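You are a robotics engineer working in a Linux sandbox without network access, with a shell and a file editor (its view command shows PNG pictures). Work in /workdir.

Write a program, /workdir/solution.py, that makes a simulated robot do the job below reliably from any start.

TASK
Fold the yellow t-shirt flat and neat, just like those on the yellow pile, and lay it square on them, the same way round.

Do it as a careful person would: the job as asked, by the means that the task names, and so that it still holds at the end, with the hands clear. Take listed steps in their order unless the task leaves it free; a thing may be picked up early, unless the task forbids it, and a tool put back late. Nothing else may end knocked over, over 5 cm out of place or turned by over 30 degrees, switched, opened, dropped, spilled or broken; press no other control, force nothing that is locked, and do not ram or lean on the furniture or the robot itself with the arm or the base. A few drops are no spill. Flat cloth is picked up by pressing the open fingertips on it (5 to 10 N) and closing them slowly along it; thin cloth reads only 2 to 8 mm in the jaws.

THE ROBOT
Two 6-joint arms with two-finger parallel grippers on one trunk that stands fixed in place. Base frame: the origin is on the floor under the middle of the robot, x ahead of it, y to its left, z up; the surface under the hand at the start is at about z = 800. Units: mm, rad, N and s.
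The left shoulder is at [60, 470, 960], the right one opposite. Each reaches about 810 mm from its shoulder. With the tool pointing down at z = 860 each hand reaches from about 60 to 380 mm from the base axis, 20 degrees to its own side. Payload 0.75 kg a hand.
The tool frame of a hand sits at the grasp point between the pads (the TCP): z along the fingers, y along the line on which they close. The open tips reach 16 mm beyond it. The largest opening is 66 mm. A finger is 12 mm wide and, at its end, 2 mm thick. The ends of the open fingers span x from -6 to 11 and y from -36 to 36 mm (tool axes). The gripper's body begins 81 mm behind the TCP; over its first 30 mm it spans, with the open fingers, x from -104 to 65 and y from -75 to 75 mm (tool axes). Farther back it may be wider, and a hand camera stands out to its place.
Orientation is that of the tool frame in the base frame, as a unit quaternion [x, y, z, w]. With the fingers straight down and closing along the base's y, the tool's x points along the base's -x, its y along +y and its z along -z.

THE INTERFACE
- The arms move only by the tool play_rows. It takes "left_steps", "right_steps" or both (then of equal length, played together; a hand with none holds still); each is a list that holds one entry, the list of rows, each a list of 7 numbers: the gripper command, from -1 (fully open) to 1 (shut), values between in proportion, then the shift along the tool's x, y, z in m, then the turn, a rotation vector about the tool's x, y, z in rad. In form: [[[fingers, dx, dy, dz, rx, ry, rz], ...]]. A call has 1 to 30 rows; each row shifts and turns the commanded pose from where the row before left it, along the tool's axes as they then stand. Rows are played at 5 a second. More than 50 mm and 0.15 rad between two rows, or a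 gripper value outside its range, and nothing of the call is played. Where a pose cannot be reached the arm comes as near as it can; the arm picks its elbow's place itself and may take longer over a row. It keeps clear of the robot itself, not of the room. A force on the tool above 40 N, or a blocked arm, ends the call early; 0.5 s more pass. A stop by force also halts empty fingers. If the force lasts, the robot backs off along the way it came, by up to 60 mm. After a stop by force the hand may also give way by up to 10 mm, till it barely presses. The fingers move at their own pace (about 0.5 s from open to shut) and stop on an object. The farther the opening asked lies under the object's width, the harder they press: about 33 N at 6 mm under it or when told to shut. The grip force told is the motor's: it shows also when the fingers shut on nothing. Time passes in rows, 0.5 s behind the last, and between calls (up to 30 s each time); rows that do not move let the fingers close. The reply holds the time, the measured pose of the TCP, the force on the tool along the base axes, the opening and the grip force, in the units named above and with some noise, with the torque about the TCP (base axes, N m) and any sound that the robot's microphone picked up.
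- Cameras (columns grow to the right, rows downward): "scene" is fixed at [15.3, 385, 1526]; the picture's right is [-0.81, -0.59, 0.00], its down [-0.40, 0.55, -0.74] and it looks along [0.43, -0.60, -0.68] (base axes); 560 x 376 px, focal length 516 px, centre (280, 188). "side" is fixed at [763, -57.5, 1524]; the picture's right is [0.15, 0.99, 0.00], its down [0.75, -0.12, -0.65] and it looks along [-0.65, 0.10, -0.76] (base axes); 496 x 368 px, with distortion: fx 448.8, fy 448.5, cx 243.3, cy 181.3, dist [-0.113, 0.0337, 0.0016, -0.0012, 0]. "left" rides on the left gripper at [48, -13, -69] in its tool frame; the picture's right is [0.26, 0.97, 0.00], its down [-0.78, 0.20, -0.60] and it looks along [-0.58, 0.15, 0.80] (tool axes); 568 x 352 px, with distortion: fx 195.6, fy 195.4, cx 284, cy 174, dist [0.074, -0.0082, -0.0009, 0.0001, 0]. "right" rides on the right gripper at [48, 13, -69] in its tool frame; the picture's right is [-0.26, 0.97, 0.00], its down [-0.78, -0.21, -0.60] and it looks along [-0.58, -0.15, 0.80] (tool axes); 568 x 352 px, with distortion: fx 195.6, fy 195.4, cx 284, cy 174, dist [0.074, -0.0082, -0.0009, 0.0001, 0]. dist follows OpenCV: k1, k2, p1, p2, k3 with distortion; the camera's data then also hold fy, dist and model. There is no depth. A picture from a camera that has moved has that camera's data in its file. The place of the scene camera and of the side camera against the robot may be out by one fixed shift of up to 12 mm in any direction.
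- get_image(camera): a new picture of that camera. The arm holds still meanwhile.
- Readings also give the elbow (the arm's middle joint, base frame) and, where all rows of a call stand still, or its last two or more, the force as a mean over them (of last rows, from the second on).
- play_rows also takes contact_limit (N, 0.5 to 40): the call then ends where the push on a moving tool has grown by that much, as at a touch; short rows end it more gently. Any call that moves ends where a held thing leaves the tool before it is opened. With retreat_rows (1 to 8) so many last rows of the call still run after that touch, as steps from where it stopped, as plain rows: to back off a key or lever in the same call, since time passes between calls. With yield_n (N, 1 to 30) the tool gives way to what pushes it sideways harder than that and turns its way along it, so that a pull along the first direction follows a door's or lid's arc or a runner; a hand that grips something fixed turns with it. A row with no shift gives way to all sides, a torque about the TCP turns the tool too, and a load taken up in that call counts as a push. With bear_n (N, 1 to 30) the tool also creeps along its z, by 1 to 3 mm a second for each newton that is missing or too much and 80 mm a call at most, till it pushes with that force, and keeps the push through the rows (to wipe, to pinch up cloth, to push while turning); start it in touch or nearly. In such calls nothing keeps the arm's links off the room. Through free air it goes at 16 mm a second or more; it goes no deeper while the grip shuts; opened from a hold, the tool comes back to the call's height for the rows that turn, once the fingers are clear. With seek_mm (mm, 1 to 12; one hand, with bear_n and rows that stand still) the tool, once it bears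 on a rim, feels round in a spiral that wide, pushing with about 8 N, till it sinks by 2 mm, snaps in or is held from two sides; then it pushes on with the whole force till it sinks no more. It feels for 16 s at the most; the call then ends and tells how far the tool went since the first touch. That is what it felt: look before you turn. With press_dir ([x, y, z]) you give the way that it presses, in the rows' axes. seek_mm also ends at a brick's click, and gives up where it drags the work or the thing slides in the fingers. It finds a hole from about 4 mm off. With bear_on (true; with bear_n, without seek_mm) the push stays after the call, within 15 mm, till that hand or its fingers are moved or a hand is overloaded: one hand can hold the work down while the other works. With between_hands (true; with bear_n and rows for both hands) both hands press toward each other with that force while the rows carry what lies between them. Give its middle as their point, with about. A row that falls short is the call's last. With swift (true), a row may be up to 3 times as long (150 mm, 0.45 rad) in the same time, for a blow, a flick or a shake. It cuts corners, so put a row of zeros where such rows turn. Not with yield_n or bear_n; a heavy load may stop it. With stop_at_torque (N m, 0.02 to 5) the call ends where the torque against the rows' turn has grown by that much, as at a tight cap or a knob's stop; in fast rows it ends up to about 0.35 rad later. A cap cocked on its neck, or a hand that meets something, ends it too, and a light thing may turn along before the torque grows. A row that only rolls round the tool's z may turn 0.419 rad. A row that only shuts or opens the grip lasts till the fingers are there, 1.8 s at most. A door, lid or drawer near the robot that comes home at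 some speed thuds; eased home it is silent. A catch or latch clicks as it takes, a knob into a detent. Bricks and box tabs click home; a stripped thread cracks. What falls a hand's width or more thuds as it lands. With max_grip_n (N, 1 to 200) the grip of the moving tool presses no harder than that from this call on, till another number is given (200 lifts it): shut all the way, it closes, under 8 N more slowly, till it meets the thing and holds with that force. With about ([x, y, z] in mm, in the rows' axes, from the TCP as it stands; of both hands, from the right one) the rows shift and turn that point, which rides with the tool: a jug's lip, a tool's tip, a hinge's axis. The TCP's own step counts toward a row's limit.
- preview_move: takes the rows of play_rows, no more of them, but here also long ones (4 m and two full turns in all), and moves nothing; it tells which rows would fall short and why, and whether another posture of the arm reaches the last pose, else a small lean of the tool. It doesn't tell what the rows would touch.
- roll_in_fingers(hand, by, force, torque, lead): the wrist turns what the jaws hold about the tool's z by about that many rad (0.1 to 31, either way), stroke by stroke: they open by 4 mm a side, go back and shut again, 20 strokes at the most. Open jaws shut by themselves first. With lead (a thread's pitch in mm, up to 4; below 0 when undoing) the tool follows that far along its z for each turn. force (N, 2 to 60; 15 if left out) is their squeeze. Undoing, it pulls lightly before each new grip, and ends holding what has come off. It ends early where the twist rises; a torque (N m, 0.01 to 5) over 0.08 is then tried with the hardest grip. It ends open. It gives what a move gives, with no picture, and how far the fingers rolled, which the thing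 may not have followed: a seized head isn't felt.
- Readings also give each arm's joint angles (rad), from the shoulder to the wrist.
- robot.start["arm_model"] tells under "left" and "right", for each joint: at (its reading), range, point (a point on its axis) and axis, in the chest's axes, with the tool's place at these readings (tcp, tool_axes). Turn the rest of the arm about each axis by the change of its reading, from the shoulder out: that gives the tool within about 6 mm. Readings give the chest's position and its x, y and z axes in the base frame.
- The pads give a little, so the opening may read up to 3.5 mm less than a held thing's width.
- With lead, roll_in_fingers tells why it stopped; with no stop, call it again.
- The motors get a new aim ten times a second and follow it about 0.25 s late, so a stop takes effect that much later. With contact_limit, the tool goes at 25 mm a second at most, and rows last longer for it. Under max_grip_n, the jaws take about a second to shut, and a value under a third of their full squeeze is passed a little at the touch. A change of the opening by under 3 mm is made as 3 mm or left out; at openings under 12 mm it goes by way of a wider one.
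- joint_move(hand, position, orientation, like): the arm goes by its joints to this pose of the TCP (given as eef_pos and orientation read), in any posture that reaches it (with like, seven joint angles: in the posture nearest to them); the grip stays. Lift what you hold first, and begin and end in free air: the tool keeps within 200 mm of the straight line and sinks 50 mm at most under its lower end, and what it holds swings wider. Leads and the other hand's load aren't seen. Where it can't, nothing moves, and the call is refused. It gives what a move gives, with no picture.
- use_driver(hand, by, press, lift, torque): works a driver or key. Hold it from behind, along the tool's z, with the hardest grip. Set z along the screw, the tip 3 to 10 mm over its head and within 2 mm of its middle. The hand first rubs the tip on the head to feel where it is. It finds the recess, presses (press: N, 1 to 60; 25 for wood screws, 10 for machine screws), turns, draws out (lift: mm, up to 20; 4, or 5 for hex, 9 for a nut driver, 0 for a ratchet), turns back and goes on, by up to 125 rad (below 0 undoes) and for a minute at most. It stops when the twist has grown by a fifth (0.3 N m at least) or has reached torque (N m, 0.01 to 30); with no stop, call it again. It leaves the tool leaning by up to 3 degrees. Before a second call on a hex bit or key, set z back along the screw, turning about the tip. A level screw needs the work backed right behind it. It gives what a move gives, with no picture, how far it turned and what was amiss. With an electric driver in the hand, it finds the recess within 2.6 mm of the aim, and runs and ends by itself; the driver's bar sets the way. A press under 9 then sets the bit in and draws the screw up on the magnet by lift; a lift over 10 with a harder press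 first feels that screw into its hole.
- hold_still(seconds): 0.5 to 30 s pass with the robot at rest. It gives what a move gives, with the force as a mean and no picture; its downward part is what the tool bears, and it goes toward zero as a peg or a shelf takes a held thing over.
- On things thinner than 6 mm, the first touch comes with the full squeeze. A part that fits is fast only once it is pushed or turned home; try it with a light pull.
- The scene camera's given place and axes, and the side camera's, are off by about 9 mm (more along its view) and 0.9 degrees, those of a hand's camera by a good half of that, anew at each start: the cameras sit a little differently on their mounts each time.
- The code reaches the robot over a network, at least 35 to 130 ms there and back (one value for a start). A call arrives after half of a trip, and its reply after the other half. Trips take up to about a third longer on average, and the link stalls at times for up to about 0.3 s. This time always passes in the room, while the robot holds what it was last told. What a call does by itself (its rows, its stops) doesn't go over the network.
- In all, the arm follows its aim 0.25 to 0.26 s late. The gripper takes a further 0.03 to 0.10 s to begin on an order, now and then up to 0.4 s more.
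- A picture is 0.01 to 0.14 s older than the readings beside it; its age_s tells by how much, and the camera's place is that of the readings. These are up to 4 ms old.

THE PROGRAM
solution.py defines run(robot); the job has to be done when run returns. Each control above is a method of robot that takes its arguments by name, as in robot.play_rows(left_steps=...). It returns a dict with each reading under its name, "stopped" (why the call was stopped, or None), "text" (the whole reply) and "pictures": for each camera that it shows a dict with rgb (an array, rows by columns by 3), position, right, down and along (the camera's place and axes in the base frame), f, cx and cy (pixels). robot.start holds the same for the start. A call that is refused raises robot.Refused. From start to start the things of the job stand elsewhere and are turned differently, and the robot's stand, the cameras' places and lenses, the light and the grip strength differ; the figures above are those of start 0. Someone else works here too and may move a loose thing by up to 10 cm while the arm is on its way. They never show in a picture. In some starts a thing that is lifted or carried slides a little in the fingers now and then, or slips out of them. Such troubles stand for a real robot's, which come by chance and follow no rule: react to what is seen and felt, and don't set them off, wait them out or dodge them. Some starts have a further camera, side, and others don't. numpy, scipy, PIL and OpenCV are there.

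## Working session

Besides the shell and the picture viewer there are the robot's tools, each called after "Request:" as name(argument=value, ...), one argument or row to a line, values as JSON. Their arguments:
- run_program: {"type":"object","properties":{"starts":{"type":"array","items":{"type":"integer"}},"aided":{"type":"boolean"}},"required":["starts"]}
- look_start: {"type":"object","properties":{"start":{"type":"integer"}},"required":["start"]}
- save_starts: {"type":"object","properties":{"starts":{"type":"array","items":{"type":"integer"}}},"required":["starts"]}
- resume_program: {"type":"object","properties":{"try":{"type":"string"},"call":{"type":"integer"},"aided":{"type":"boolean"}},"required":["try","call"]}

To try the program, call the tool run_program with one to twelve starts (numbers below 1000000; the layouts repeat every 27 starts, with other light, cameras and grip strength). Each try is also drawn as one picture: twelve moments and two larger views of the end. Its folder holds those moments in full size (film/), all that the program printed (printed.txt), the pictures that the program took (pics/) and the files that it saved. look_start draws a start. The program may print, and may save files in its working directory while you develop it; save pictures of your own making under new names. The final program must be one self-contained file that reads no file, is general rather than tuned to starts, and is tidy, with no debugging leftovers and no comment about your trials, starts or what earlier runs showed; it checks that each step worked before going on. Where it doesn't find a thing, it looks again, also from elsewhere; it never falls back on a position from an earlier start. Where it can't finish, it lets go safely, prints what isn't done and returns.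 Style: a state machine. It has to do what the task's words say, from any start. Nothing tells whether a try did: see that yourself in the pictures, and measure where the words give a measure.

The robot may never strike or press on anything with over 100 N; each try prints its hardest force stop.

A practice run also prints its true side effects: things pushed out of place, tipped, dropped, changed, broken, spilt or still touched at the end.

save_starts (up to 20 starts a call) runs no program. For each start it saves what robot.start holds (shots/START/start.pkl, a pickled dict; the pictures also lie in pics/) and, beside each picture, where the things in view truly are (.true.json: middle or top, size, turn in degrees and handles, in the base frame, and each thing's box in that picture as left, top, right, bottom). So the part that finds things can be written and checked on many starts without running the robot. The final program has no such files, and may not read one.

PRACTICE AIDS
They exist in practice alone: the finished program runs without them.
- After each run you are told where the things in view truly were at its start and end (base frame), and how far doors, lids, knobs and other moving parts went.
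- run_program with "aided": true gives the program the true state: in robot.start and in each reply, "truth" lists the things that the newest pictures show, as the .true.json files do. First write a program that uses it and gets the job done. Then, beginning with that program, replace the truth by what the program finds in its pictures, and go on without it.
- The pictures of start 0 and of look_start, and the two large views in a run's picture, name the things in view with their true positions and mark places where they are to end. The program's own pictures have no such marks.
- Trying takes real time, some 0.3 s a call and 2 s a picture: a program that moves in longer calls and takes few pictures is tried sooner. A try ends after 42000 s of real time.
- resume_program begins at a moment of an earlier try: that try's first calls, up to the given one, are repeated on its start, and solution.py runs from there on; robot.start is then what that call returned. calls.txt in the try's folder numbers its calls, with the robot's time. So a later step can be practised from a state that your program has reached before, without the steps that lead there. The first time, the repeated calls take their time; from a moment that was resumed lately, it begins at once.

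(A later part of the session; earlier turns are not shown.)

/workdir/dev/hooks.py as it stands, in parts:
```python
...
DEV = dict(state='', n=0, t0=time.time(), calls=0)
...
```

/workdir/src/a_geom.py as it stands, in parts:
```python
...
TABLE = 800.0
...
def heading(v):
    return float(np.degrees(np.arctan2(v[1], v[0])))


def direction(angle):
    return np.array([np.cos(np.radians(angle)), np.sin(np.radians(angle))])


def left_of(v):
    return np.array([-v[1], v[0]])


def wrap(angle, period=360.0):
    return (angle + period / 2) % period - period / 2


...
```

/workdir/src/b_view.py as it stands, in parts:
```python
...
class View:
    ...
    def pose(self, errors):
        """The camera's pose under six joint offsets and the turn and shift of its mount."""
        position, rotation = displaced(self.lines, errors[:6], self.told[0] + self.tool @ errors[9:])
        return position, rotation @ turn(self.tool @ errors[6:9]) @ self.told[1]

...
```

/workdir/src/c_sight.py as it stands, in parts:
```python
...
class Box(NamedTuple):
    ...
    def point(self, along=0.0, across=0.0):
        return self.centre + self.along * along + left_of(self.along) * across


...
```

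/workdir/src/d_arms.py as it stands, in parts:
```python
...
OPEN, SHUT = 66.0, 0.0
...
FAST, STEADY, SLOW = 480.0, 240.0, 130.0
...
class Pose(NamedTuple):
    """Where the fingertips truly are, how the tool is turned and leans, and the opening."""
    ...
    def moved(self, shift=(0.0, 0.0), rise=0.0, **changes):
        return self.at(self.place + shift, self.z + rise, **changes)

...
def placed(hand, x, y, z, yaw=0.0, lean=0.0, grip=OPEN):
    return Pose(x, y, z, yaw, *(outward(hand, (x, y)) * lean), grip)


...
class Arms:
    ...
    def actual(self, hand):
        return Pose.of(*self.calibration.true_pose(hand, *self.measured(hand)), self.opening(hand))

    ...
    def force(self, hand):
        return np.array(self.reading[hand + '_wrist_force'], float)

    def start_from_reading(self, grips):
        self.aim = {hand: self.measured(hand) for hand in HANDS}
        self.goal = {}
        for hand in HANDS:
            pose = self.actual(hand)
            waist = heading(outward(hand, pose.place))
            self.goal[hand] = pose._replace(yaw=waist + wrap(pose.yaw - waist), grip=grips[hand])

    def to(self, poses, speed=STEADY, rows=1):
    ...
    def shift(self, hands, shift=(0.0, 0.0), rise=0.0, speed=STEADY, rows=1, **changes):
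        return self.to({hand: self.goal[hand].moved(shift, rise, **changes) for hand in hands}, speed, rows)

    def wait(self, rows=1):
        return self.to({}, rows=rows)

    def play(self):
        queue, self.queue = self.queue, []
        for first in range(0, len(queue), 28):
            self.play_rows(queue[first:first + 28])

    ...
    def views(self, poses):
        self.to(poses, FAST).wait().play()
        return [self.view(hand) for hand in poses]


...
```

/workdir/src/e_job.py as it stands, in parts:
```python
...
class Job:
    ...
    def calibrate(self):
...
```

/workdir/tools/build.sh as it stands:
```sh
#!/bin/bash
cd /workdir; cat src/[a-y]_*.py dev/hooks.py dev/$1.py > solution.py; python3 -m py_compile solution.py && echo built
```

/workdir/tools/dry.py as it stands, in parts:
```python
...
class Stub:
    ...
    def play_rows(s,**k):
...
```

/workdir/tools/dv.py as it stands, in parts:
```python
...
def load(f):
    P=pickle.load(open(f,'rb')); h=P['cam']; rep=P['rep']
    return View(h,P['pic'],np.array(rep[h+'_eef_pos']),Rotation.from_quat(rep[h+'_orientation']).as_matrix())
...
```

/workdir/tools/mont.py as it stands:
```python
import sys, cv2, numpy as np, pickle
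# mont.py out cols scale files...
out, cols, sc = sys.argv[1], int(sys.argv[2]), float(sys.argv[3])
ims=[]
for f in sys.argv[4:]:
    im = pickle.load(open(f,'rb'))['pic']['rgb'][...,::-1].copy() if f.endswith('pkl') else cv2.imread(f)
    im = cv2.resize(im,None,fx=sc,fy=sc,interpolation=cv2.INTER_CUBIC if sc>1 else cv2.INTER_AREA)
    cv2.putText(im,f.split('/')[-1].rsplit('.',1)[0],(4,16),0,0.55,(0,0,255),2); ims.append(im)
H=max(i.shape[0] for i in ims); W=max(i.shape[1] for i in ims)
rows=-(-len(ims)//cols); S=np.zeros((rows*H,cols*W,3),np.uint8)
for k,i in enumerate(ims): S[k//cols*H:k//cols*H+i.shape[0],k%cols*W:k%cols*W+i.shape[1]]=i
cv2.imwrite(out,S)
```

View /workdir/view/a.png

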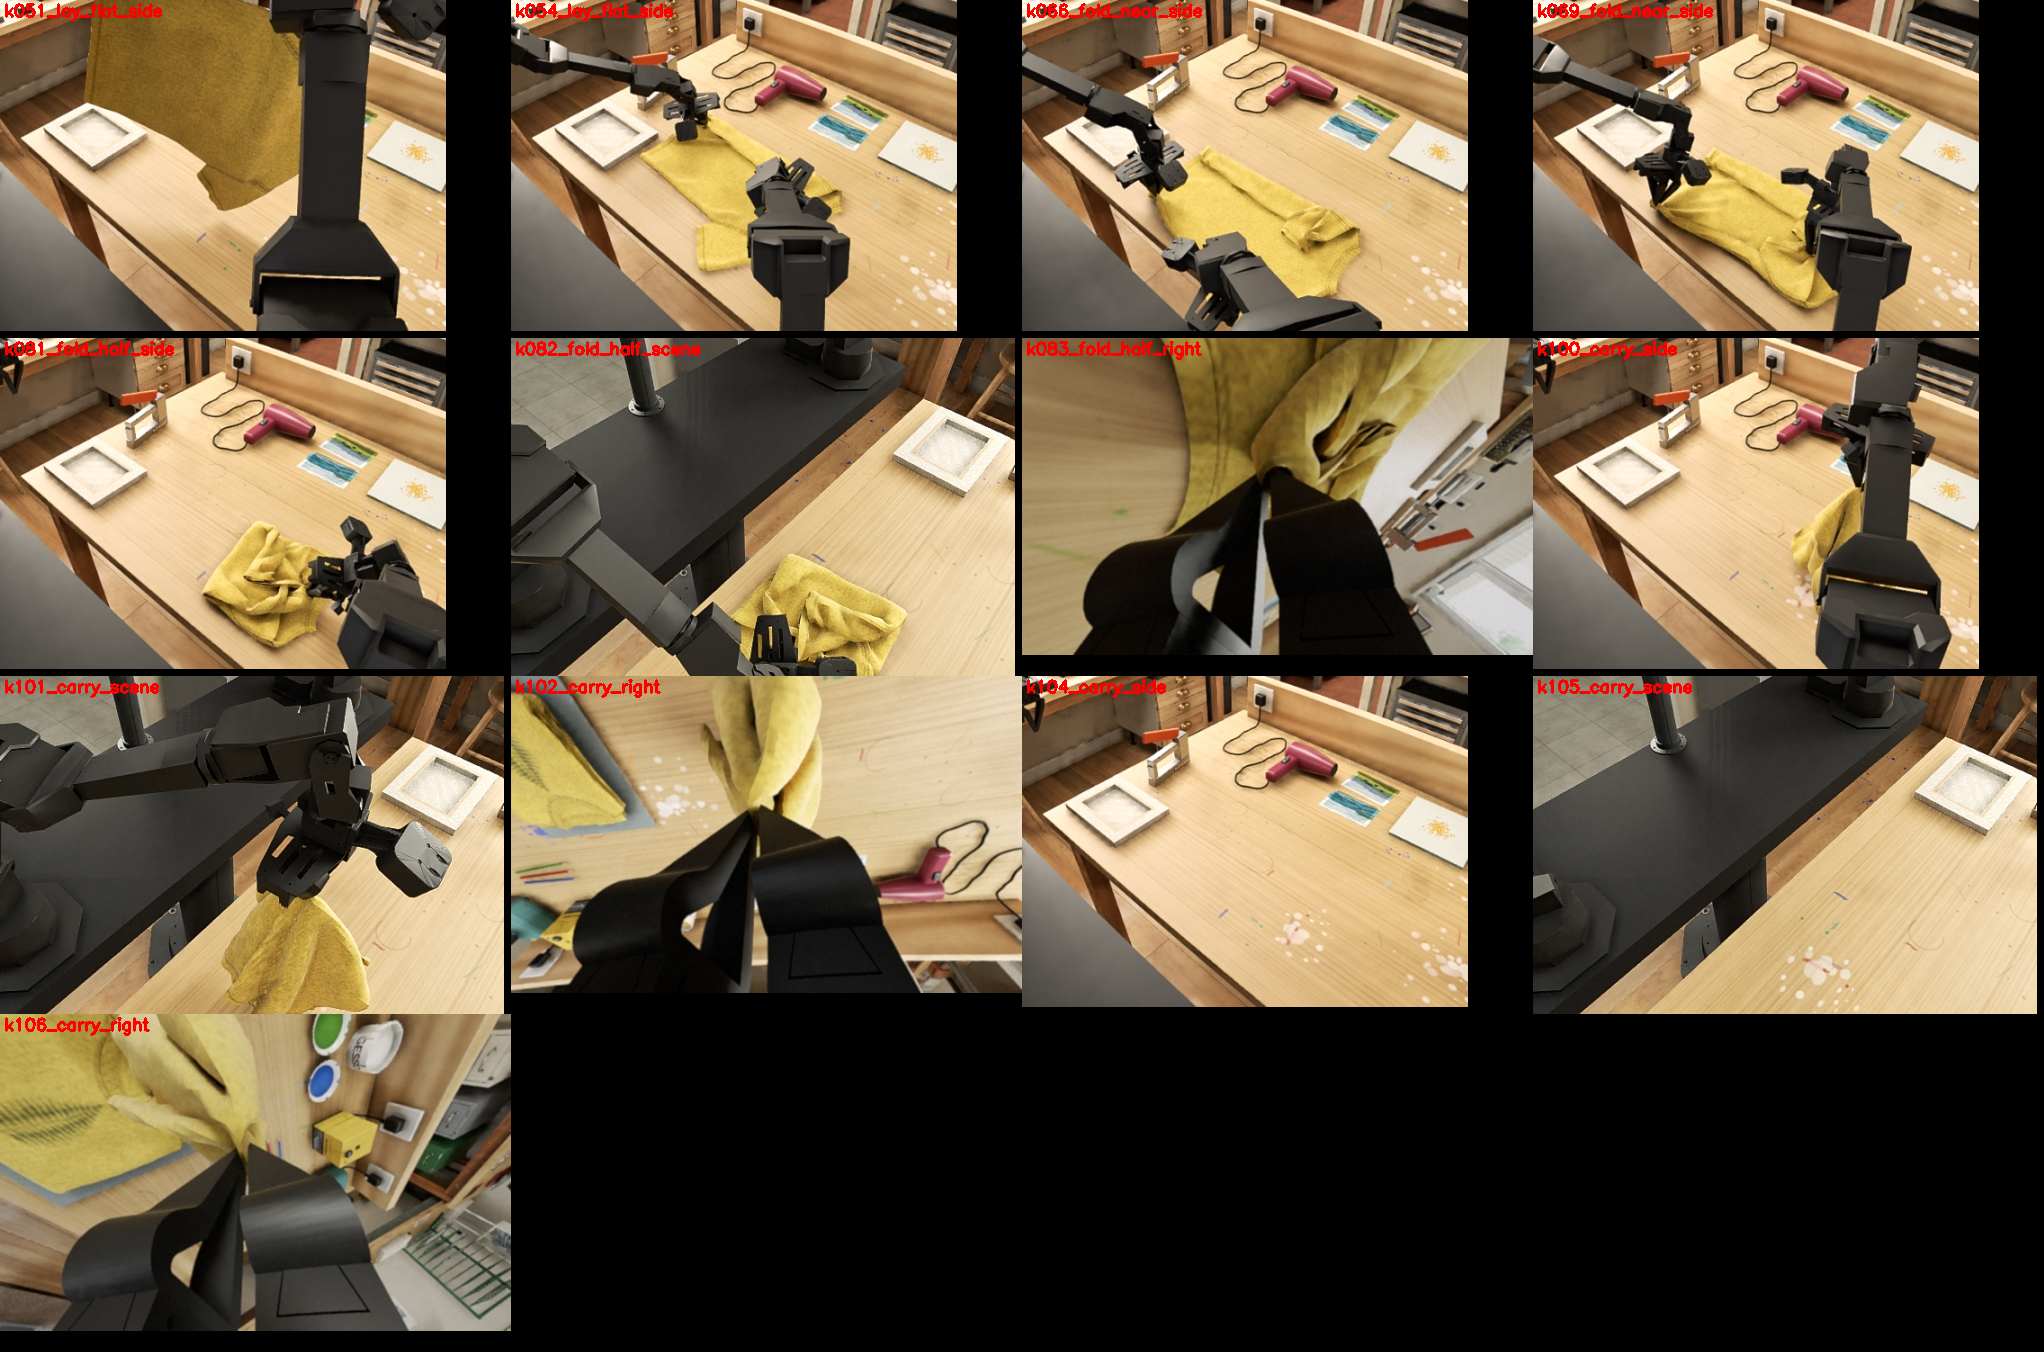

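```bash
cd /workdir; ls shots/0 shots/0/pics; python3 - <<'E'
import json,glob
seen=set()
for f in sorted(glob.glob('shots/0/pics/*.true.json')):
    for t in json.load(open(f)) if isinstance(json.load(open(f)),list) else json.load(open(f)).get('things',[]):
        k=(t['name'],str(t.get('centre')))
        if k in seen: continue
        seen.add(k); print({a:b for a,b in t.items() if a!='box'})
E
python3 - <<'E'
import pickle,glob
seen=set()
for f in sorted(glob.glob('/workdir/runs/010_start13/v*.pkl')):
    for t in pickle.load(open(f,'rb'))['rep'].get('truth',[]):
        if t['name'] in seen: continue
        seen.add(t['name']); print(t)
E
```

```text
shots/0:
pics
start.pkl

shots/0/pics:
000_left.json
000_left.png
000_left.true.json
000_right.json
000_right.png
000_right.true.json
000_scene.json
000_scene.png
000_scene.true.json
000_side.json
000_side.png
000_side.true.json
{'name': 'yellow t-shirt', 'centre': [436.0, -144.0, 832.0], 'corners': [[337.0, -118.0, 820.0], [447.0, -269.0, 805.0], [558.0, -163.0, 810.0], [390.0, -56.0, 844.0]], 'top_z': 892.0, 'own_corners': [[414.0, -87.0, 801.0], [462.0, -137.0, 801.0], [427.0, -250.0, 804.0], [400.0, -172.0, 801.0]], 'lies_open': 0.18, 'neck': [403.0, -159.0, 859.0]}
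{'name': 'unstapled canvas', 'centre': [420.0, 500.0, 810.0], 'size': [240.0, 180.0, 20.0], 'yaw': 90.0, 'tilt': 180, 'foot_top_z': [800.0, 820.0]}
{'name': 'yellow t-shirt', 'centre': [481.0, -196.0, 832.0], 'corners': [[398.0, -136.0, 820.0], [448.0, -317.0, 805.0], [588.0, -257.0, 810.0], [470.0, -97.0, 844.0]], 'top_z': 892.0, 'own_corners': [[481.0, -135.0, 801.0], [508.0, -199.0, 801.0], [435.0, -292.0, 804.0], [438.0, -210.0, 801.0]], 'lies_open': 0.18, 'neck': [445.0, -199.0, 859.0]}
{'name': 'staple gun lever', 'centre': [625.0, 427.0, 937.0], 'handles': [[581.0, 420.0, 959.0]], 'moves': 'turns', 'axis': [0.17, -0.98, 0.0], 'pivot': [699.0, 440.0, 908.0], 'now': -0.0, 'shut_open': [0.0, 22.0]}
{'name': 'unstapled canvas', 'centre': [420.0, 400.0, 810.0], 'size': [240.0, 180.0, 20.0], 'yaw': 90.0, 'tilt': 180, 'foot_top_z': [800.0, 820.0]}
{'name': 'staple gun', 'centre': [640.0, 430.0, 852.0], 'size': [170.0, 28.0, 105.0], 'yaw': -170.0, 'tilt': 0, 'foot_top_z': [800.0, 905.0]}
{'name': 'hair dryer switch', 'centre': [868.0, 162.0, 851.0], 'handles': [[867.0, 163.0, 855.0]], 'moves': 'turns', 'axis': [-0.01, 1.0, -0.02], 'pivot': [869.0, 162.0, 848.0], 'now': -12.0, 'shut_open': [-12.0, 12.0]}
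{'name': 'folded yellow t-shirt', 'centre': [468.0, -679.0, 840.0], 'size': [215.0, 244.0, 21.0], 'yaw': -90.0, 'tilt': 0, 'foot_top_z': [830.0, 850.0]}
{'name': 'shirt board', 'centre': [467.0, -686.0, 804.0], 'size': [270.0, 310.0, 9.0], 'yaw': -91.0, 'tilt': 0, 'foot_top_z': [800.0, 809.0]}
```

```bash
cd /workdir; export OMP_NUM_THREADS=1; python3 tools/mont.py view/a.png 3 1.1 runs/010_start{13,9,18}/v03[3-9]_find_pile*.pkl 2>&1 | tail -1; ls runs/010_start{9,18}/*find_pile*
```

```text
FileNotFoundError: [Errno 2] No such file or directory: 'runs/010_start18/v03[3-9]_find_pile*.pkl'
runs/010_start18/s084_find_pile.pk
runs/010_start18/v029_find_pile_right.pkl
runs/010_start18/v030_find_pile_right.pkl
runs/010_start18/v031_find_pile_right.pkl
runs/010_start9/s106_find_pile.pk
runs/010_start9/v037_find_pile_right.pkl
runs/010_start9/v038_find_pile_right.pkl
runs/010_start9/v039_find_pile_right.pkl
```

View /workdir/view/a.png

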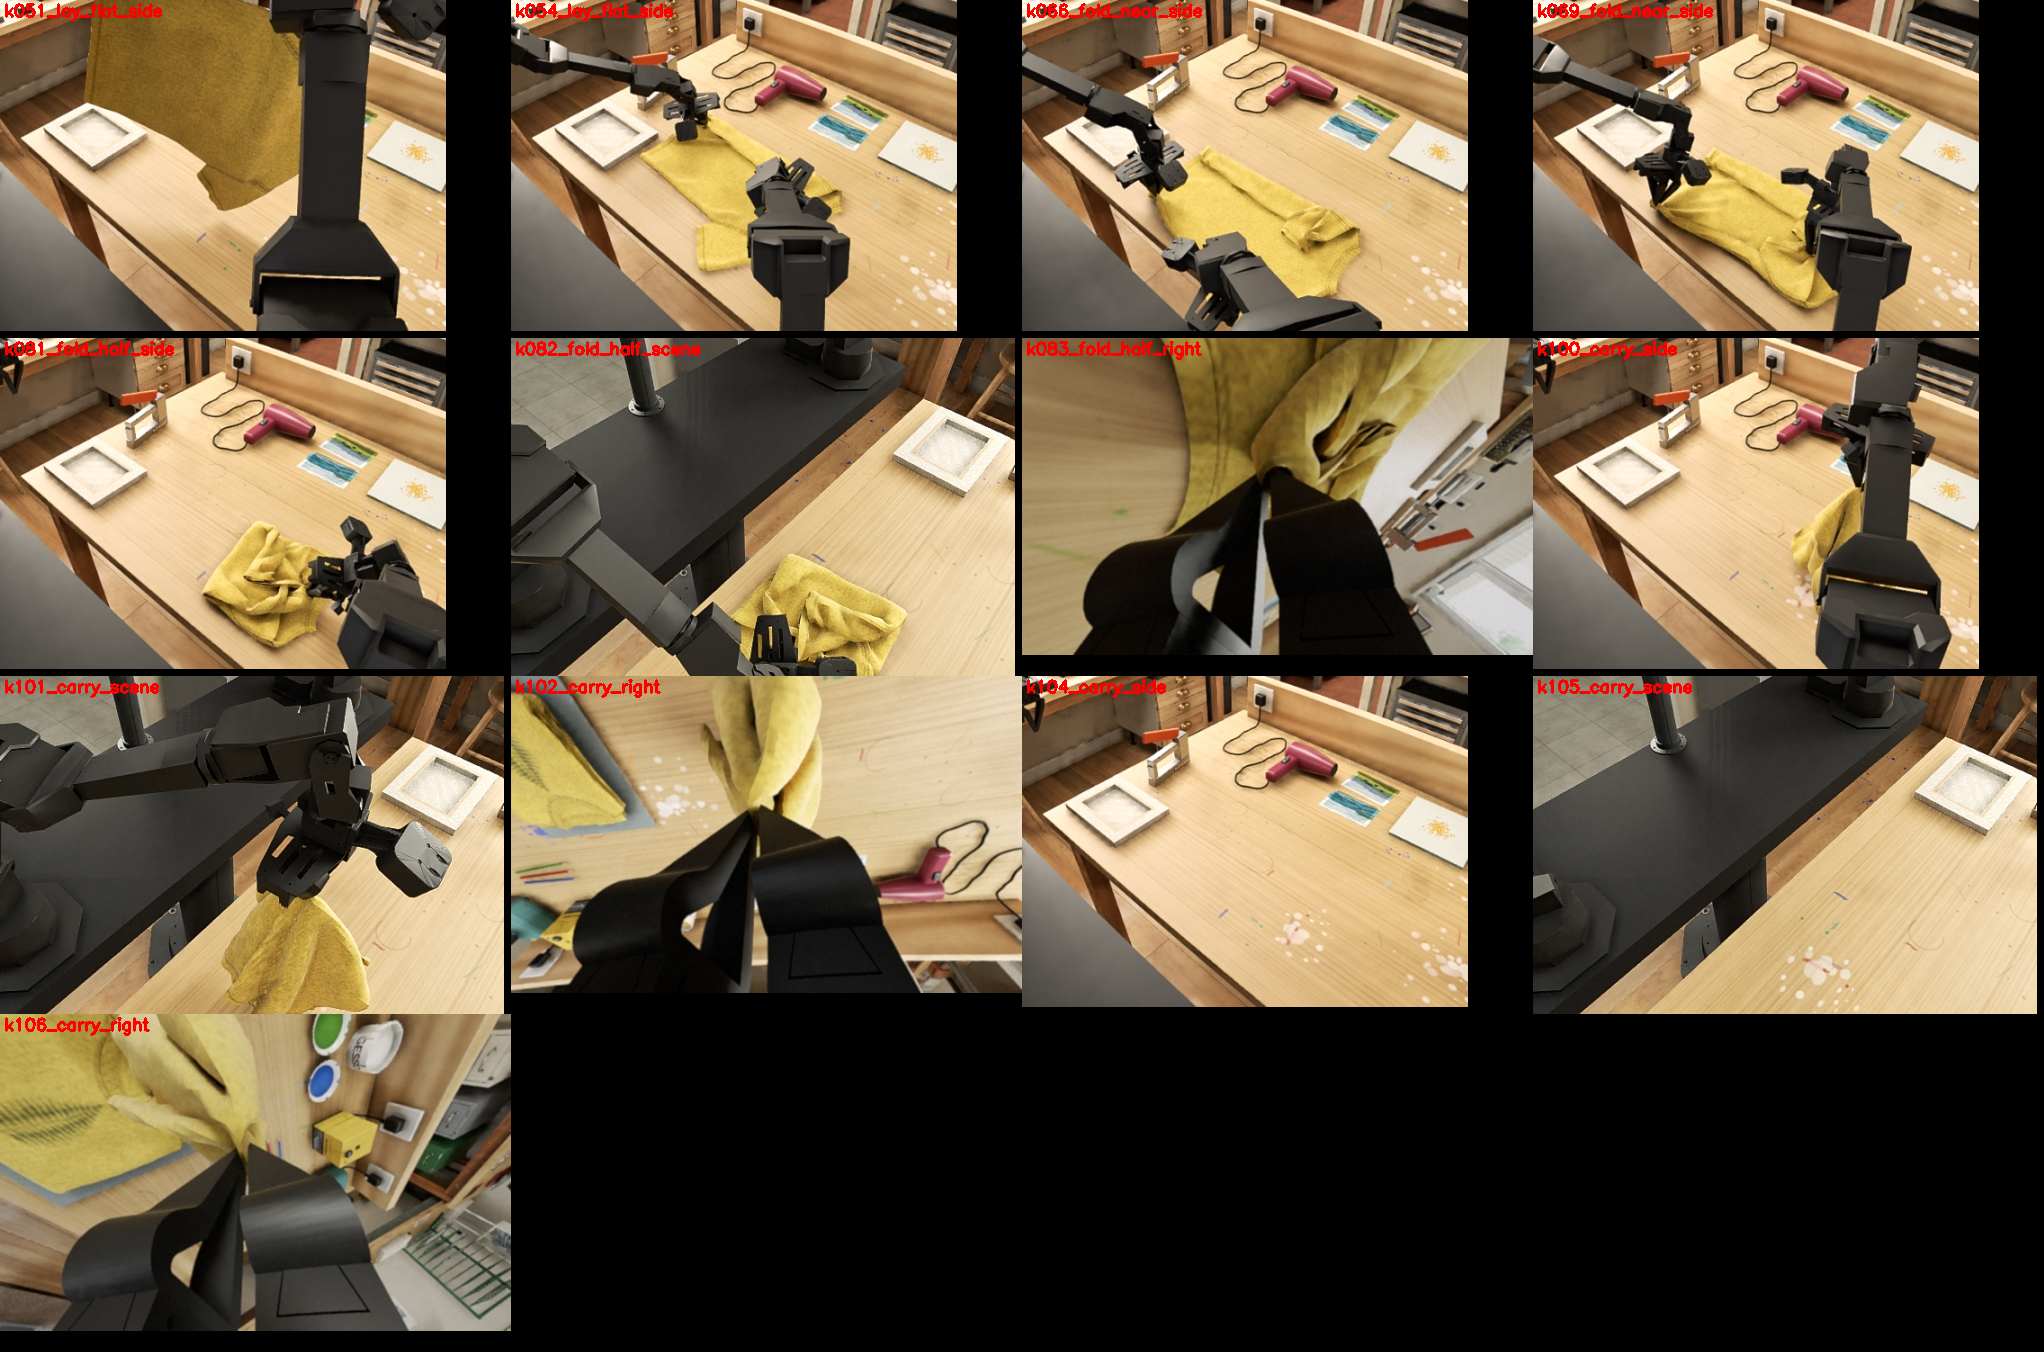

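```bash
cd /workdir; export OMP_NUM_THREADS=1; python3 tools/mont.py view/a.png 3 1.15 runs/010_start{13,9,18}/v*_find_pile*.pkl
```

```text
(no output)
```

View /workdir/view/a.png

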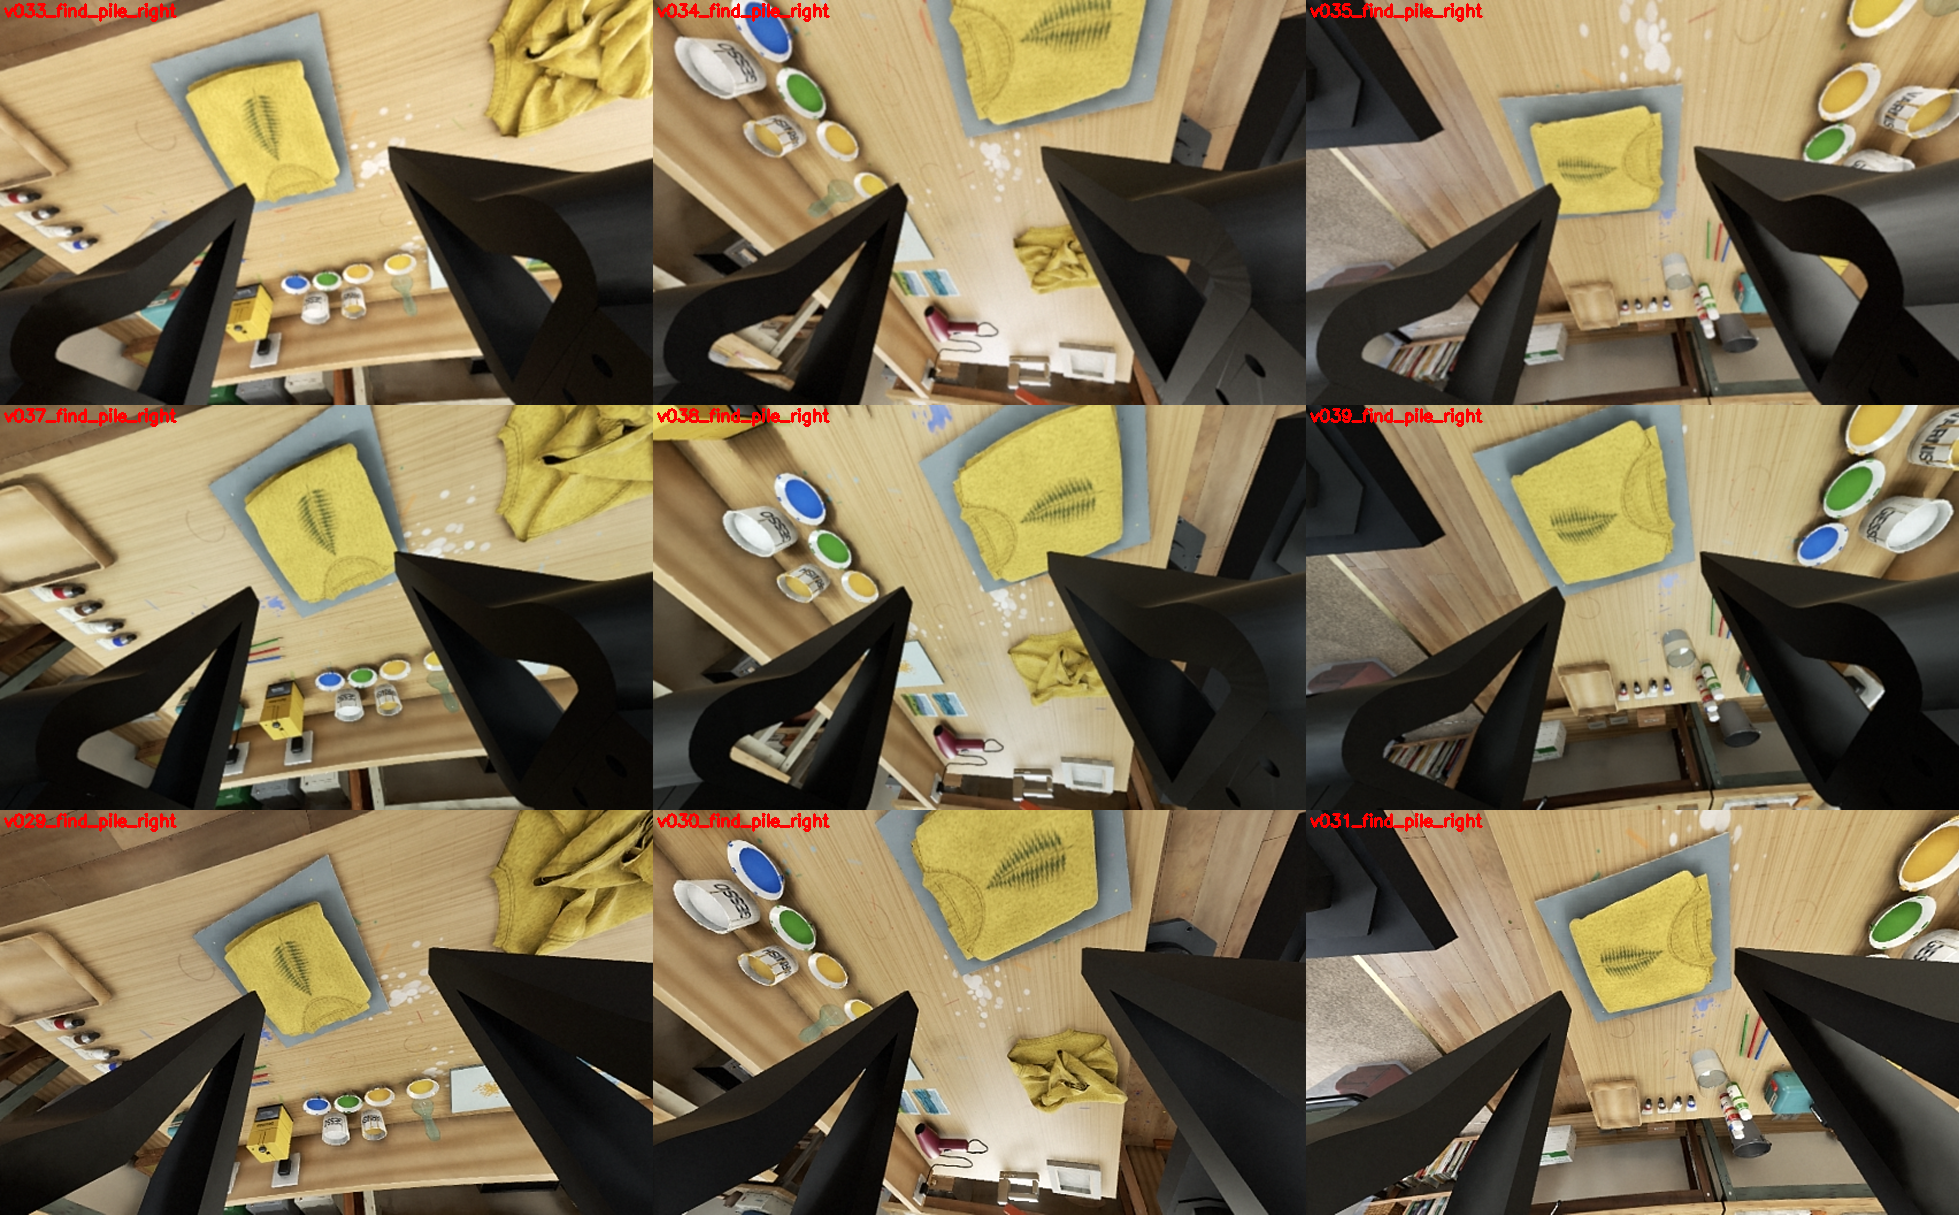

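```bash
cd /workdir
cat > dev/r3.py <<'E'
def truth(job, name):
    return [t for t in job.arms.reading['truth'] if name in t['name']]
def tell(job, label):
    job.arms.views({'right': placed('right', 390, -520, 1150)})
    print(label, [(t['name'][:6], t['centre'], t['yaw'], t['tilt']) for t in truth(job, 'board') + truth(job, 'folded')])
def nudge(arms, way, mm, limit):
    p, R = arms.aim['right']; step = R.T @ np.array([*way, 0.0]) * mm / 1000 / 6
    g = float(np.clip(1 - 2 * arms.goal['right'].grip / OPEN, -1, 1))
    r = arms.robot.play_rows(right_steps=[[[g, *step, 0, 0, 0]] * 6], contact_limit=limit); arms.reading.update(r); DEV['calls'] += 1
    print('  nudge', r['stopped'], np.round(arms.actual('right')[:3]), arms.force('right'))
    arms.start_from_reading({'left': OPEN, 'right': arms.goal['right'].grip}) if r['stopped'] else None
    if not r['stopped']:
        arms.aim['right'] = (p + np.array([*way, 0.0]) * mm, R); arms.goal['right'] = arms.goal['right'].moved(way * mm)
    return r['stopped']
def run(robot):
    job = Job(robot); arms = job.arms; start = int(os.getcwd().split('start')[-1].split('_')[0])
    job.calibrate(); tell(job, 'before')
    t = truth(job, 'board')[0]; B = Box(np.array(t['centre'][:2], float), direction(wrap(t['yaw'], 90)), 310.0, 270.0)
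    way = left_of(B.along); yaw = heading(B.along) + 90
    mode = start % 3
    if mode == 0: pose = Pose(*B.point(0, -135 - 22), TABLE + 2, yaw)
    if mode == 1: pose = Pose(*B.point(0, 0), 850 - 8, yaw)
    if mode == 2: pose = Pose(*B.point(0, -107 - 22), 840, yaw)
    print('mode', mode)
    arms.to({'right': pose.moved(rise=110)}, FAST).to({'right': pose.moved(rise=25)}).to({'right': pose}, SLOW).wait().play()
    print('  down', np.round(arms.actual('right')[:3]), arms.force('right'))
    for k in range(3 if mode < 2 else 1):
        if nudge(arms, way, 40.0, 18.0): break
    arms.shift(['right'], -way * 10 * (mode != 1), 10).shift(['right'], rise=90).play()
    tell(job, 'after')
E
tools/build.sh r3
```

```text
built
```

Request:
run_program(
  starts=[0,1,2],
  aided=true,
)

```text
start 0: the program ran to its end; ended at 31 s after 27 calls; force stops 0; side effects: shirt board was pushed out of place; picture: runs/011_start0/film.png
truly, at the start (base frame, mm): yellow t-shirt middle [436.0, -144.0, 832.0], its own corners (two of the hem, then the upper outer ends) [[414.0, -87.0, 801.0], [462.0, -137.0, 801.0], [427.0, -250.0, 804.0], [400.0, -172.0, 801.0]], the middle of its top edge [403.0, -159.0, 859.0], 18% lying open; unstapled canvas middle [420.0, 500.0, 810.0], turned 90.0 degrees
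truly, at the end (base frame, mm): yellow t-shirt middle [436.0, -144.0, 832.0], its own corners (two of the hem, then the upper outer ends) [[414.0, -87.0, 801.0], [462.0, -137.0, 801.0], [427.0, -250.0, 804.0], [400.0, -172.0, 801.0]], the middle of its top edge [403.0, -159.0, 859.0], 18% lying open; staple gun lever middle [625.0, 527.0, 937.0], turned to -0.0 degrees (shut 0.0, open 22.0); unstapled canvas middle [420.0, 500.0, 810.0], turned 90.0 degrees; folded yellow t-shirt middle [457.0, -487.0, 840.0], turned -76.0 degrees; folded yellow t-shirt middle [459.0, -489.0, 819.0], turned -79.0 degrees; shirt board middle [457.0, -491.0, 804.0], turned -77.0 degrees; staple gun middle [640.0, 530.0, 852.0], turned -170.0 degrees
truly, parts that move: staple gun lever turns from 0 (shut) to 22 (open) degrees: -0 at the start, -0 to -0 on the way, -0 at the end; top plan chest drawer slides from 0 (shut) to 613 (open) mm: 0 at the start, 0 to 0 on the way, 0 at the end; sharpener button slides from 0 (shut) to 4 (open) mm: -0 at the start, -0 to -0 on the way, -0 at the end; shavings tray slides from 0 (shut) to 55 (open) mm: 0 at the start, 0 to 0 on the way, 0 at the end; second plan chest drawer slides from 0 (shut) to 613 (open) mm: 0 at the start, 0 to 0 on the way, 0 at the end
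before [('shirt ', [476.0, -585.0, 804.0], -76.0, 0), ('folded', [475.0, -578.0, 840.0], -75.0, 0), ('folded', [477.0, -580.0, 819.0], -78.0, 0)]
mode 0
  down [ 518. -732.  801.] [ 1.6 -0.1  7.1]
  nudge None [ 506. -711.  801.] [  7.7 -12.7  11.1]
  nudge None [ 496. -672.  801.] [  5.8 -10.4   8.5]
  nudge None [ 488. -632.  801.] [  7.7 -11.8   8.7]
after [('shirt ', [457.0, -491.0, 804.0], -77.0, 0), ('folded', [457.0, -487.0, 840.0], -76.0, 0), ('folded', [459.0, -489.0, 819.0], -79.0, 0)]

start 1: the program ran to its end; ended at 33 s after 27 calls; force stops 0; side effects: fern tee pile was pushed out of place; picture: runs/011_start1/film.png
truly, at the start (base frame, mm): yellow t-shirt middle [471.0, 54.0, 832.0], its own corners (two of the hem, then the upper outer ends) [[442.0, 107.0, 801.0], [496.0, 64.0, 801.0], [479.0, -53.0, 804.0], [440.0, 21.0, 801.0]], the middle of its top edge [441.0, 34.0, 859.0], 18% lying open
truly, at the end (base frame, mm): yellow t-shirt middle [471.0, 54.0, 832.0], its own corners (two of the hem, then the upper outer ends) [[442.0, 107.0, 801.0], [496.0, 64.0, 801.0], [479.0, -53.0, 804.0], [440.0, 21.0, 801.0]], the middle of its top edge [441.0, 34.0, 859.0], 18% lying open; unstapled canvas middle [420.0, 600.0, 810.0], turned 90.0 degrees; staple gun lever middle [625.0, 627.0, 937.0], turned to -0.0 degrees (shut 0.0, open 22.0); folded yellow t-shirt middle [470.0, -366.0, 841.0], turned -89.0 degrees; shirt board middle [480.0, -482.0, 804.0], turned -84.0 degrees; folded yellow t-shirt middle [468.0, -376.0, 816.0], turned -92.0 degrees; staple gun middle [640.0, 630.0, 852.0], turned -170.0 degrees
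truly, parts that move: staple gun lever turns from 0 (shut) to 22 (open) degrees: -0 at the start, -0 to -0 on the way, -0 at the end; top plan chest drawer slides from 0 (shut) to 613 (open) mm: 0 at the start, 0 to 0 on the way, 0 at the end
before [('shirt ', [480.0, -482.0, 804.0], -84.0, 0), ('folded', [480.0, -475.0, 840.0], -83.0, 0), ('folded', [482.0, -478.0, 819.0], -85.0, 0)]
mode 1
  down [ 478. -478.  848.] [-1.9 -0.9  9. ]
  nudge None [ 477. -445.  847.] [ 2.2 -4.9  9.7]
  nudge None [ 472. -406.  847.] [ 1.7 -4.9 11. ]
  nudge None [ 466. -363.  847.] [-2.4 -4.8  6.5]
after [('shirt ', [480.0, -482.0, 804.0], -84.0, 0), ('folded', [470.0, -366.0, 841.0], -89.0, 0), ('folded', [468.0, -376.0, 816.0], -92.0, 0)]

start 2: the program ran to its end; ended at 28 s after 25 calls; force stops 0; side effects: none; picture: runs/011_start2/film.png
truly, at the start (base frame, mm): yellow t-shirt middle [487.0, -161.0, 832.0], its own corners (two of the hem, then the upper outer ends) [[478.0, -101.0, 801.0], [514.0, -160.0, 801.0], [456.0, -263.0, 804.0], [446.0, -181.0, 801.0]], the middle of its top edge [452.0, -169.0, 859.0], 18% lying open
truly, at the end (base frame, mm): yellow t-shirt middle [487.0, -161.0, 832.0], its own corners (two of the hem, then the upper outer ends) [[478.0, -101.0, 801.0], [514.0, -160.0, 801.0], [456.0, -263.0, 804.0], [446.0, -181.0, 801.0]], the middle of its top edge [452.0, -169.0, 859.0], 18% lying open; staple gun lever middle [625.0, 527.0, 937.0], turned to -0.0 degrees (shut 0.0, open 22.0); unstapled canvas middle [420.0, 500.0, 810.0], turned 90.0 degrees; folded yellow t-shirt middle [509.0, -551.0, 840.0], turned -75.0 degrees; folded yellow t-shirt middle [512.0, -552.0, 819.0], turned -78.0 degrees; shirt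 board middle [517.0, -577.0, 804.0], turned -79.0 degrees; staple gun middle [640.0, 530.0, 852.0], turned -170.0 degrees
truly, parts that move: staple gun lever turns from 0 (shut) to 22 (open) degrees: -0 at the start, -0 to -0 on the way, -0 at the end; sharpener button slides from 0 (shut) to 4 (open) mm: -0 at the start, -0 to -0 on the way, -0 at the end; shavings tray slides from 0 (shut) to 55 (open) mm: 0 at the start, 0 to 0 on the way, 0 at the end
before [('shirt ', [517.0, -577.0, 804.0], -79.0, 0), ('folded', [516.0, -570.0, 840.0], -78.0, 0), ('folded', [519.0, -571.0, 819.0], -80.0, 0)]
mode 2
  down [ 541. -702.  837.] [ 1.2 -0.9  0.6]
  nudge None [ 528. -662.  817.] [ 6.2 -2.7 -1.2]
after [('shirt ', [517.0, -577.0, 804.0], -79.0, 0), ('folded', [509.0, -551.0, 840.0], -75.0, 0), ('folded', [512.0, -552.0, 819.0], -78.0, 0)]
```

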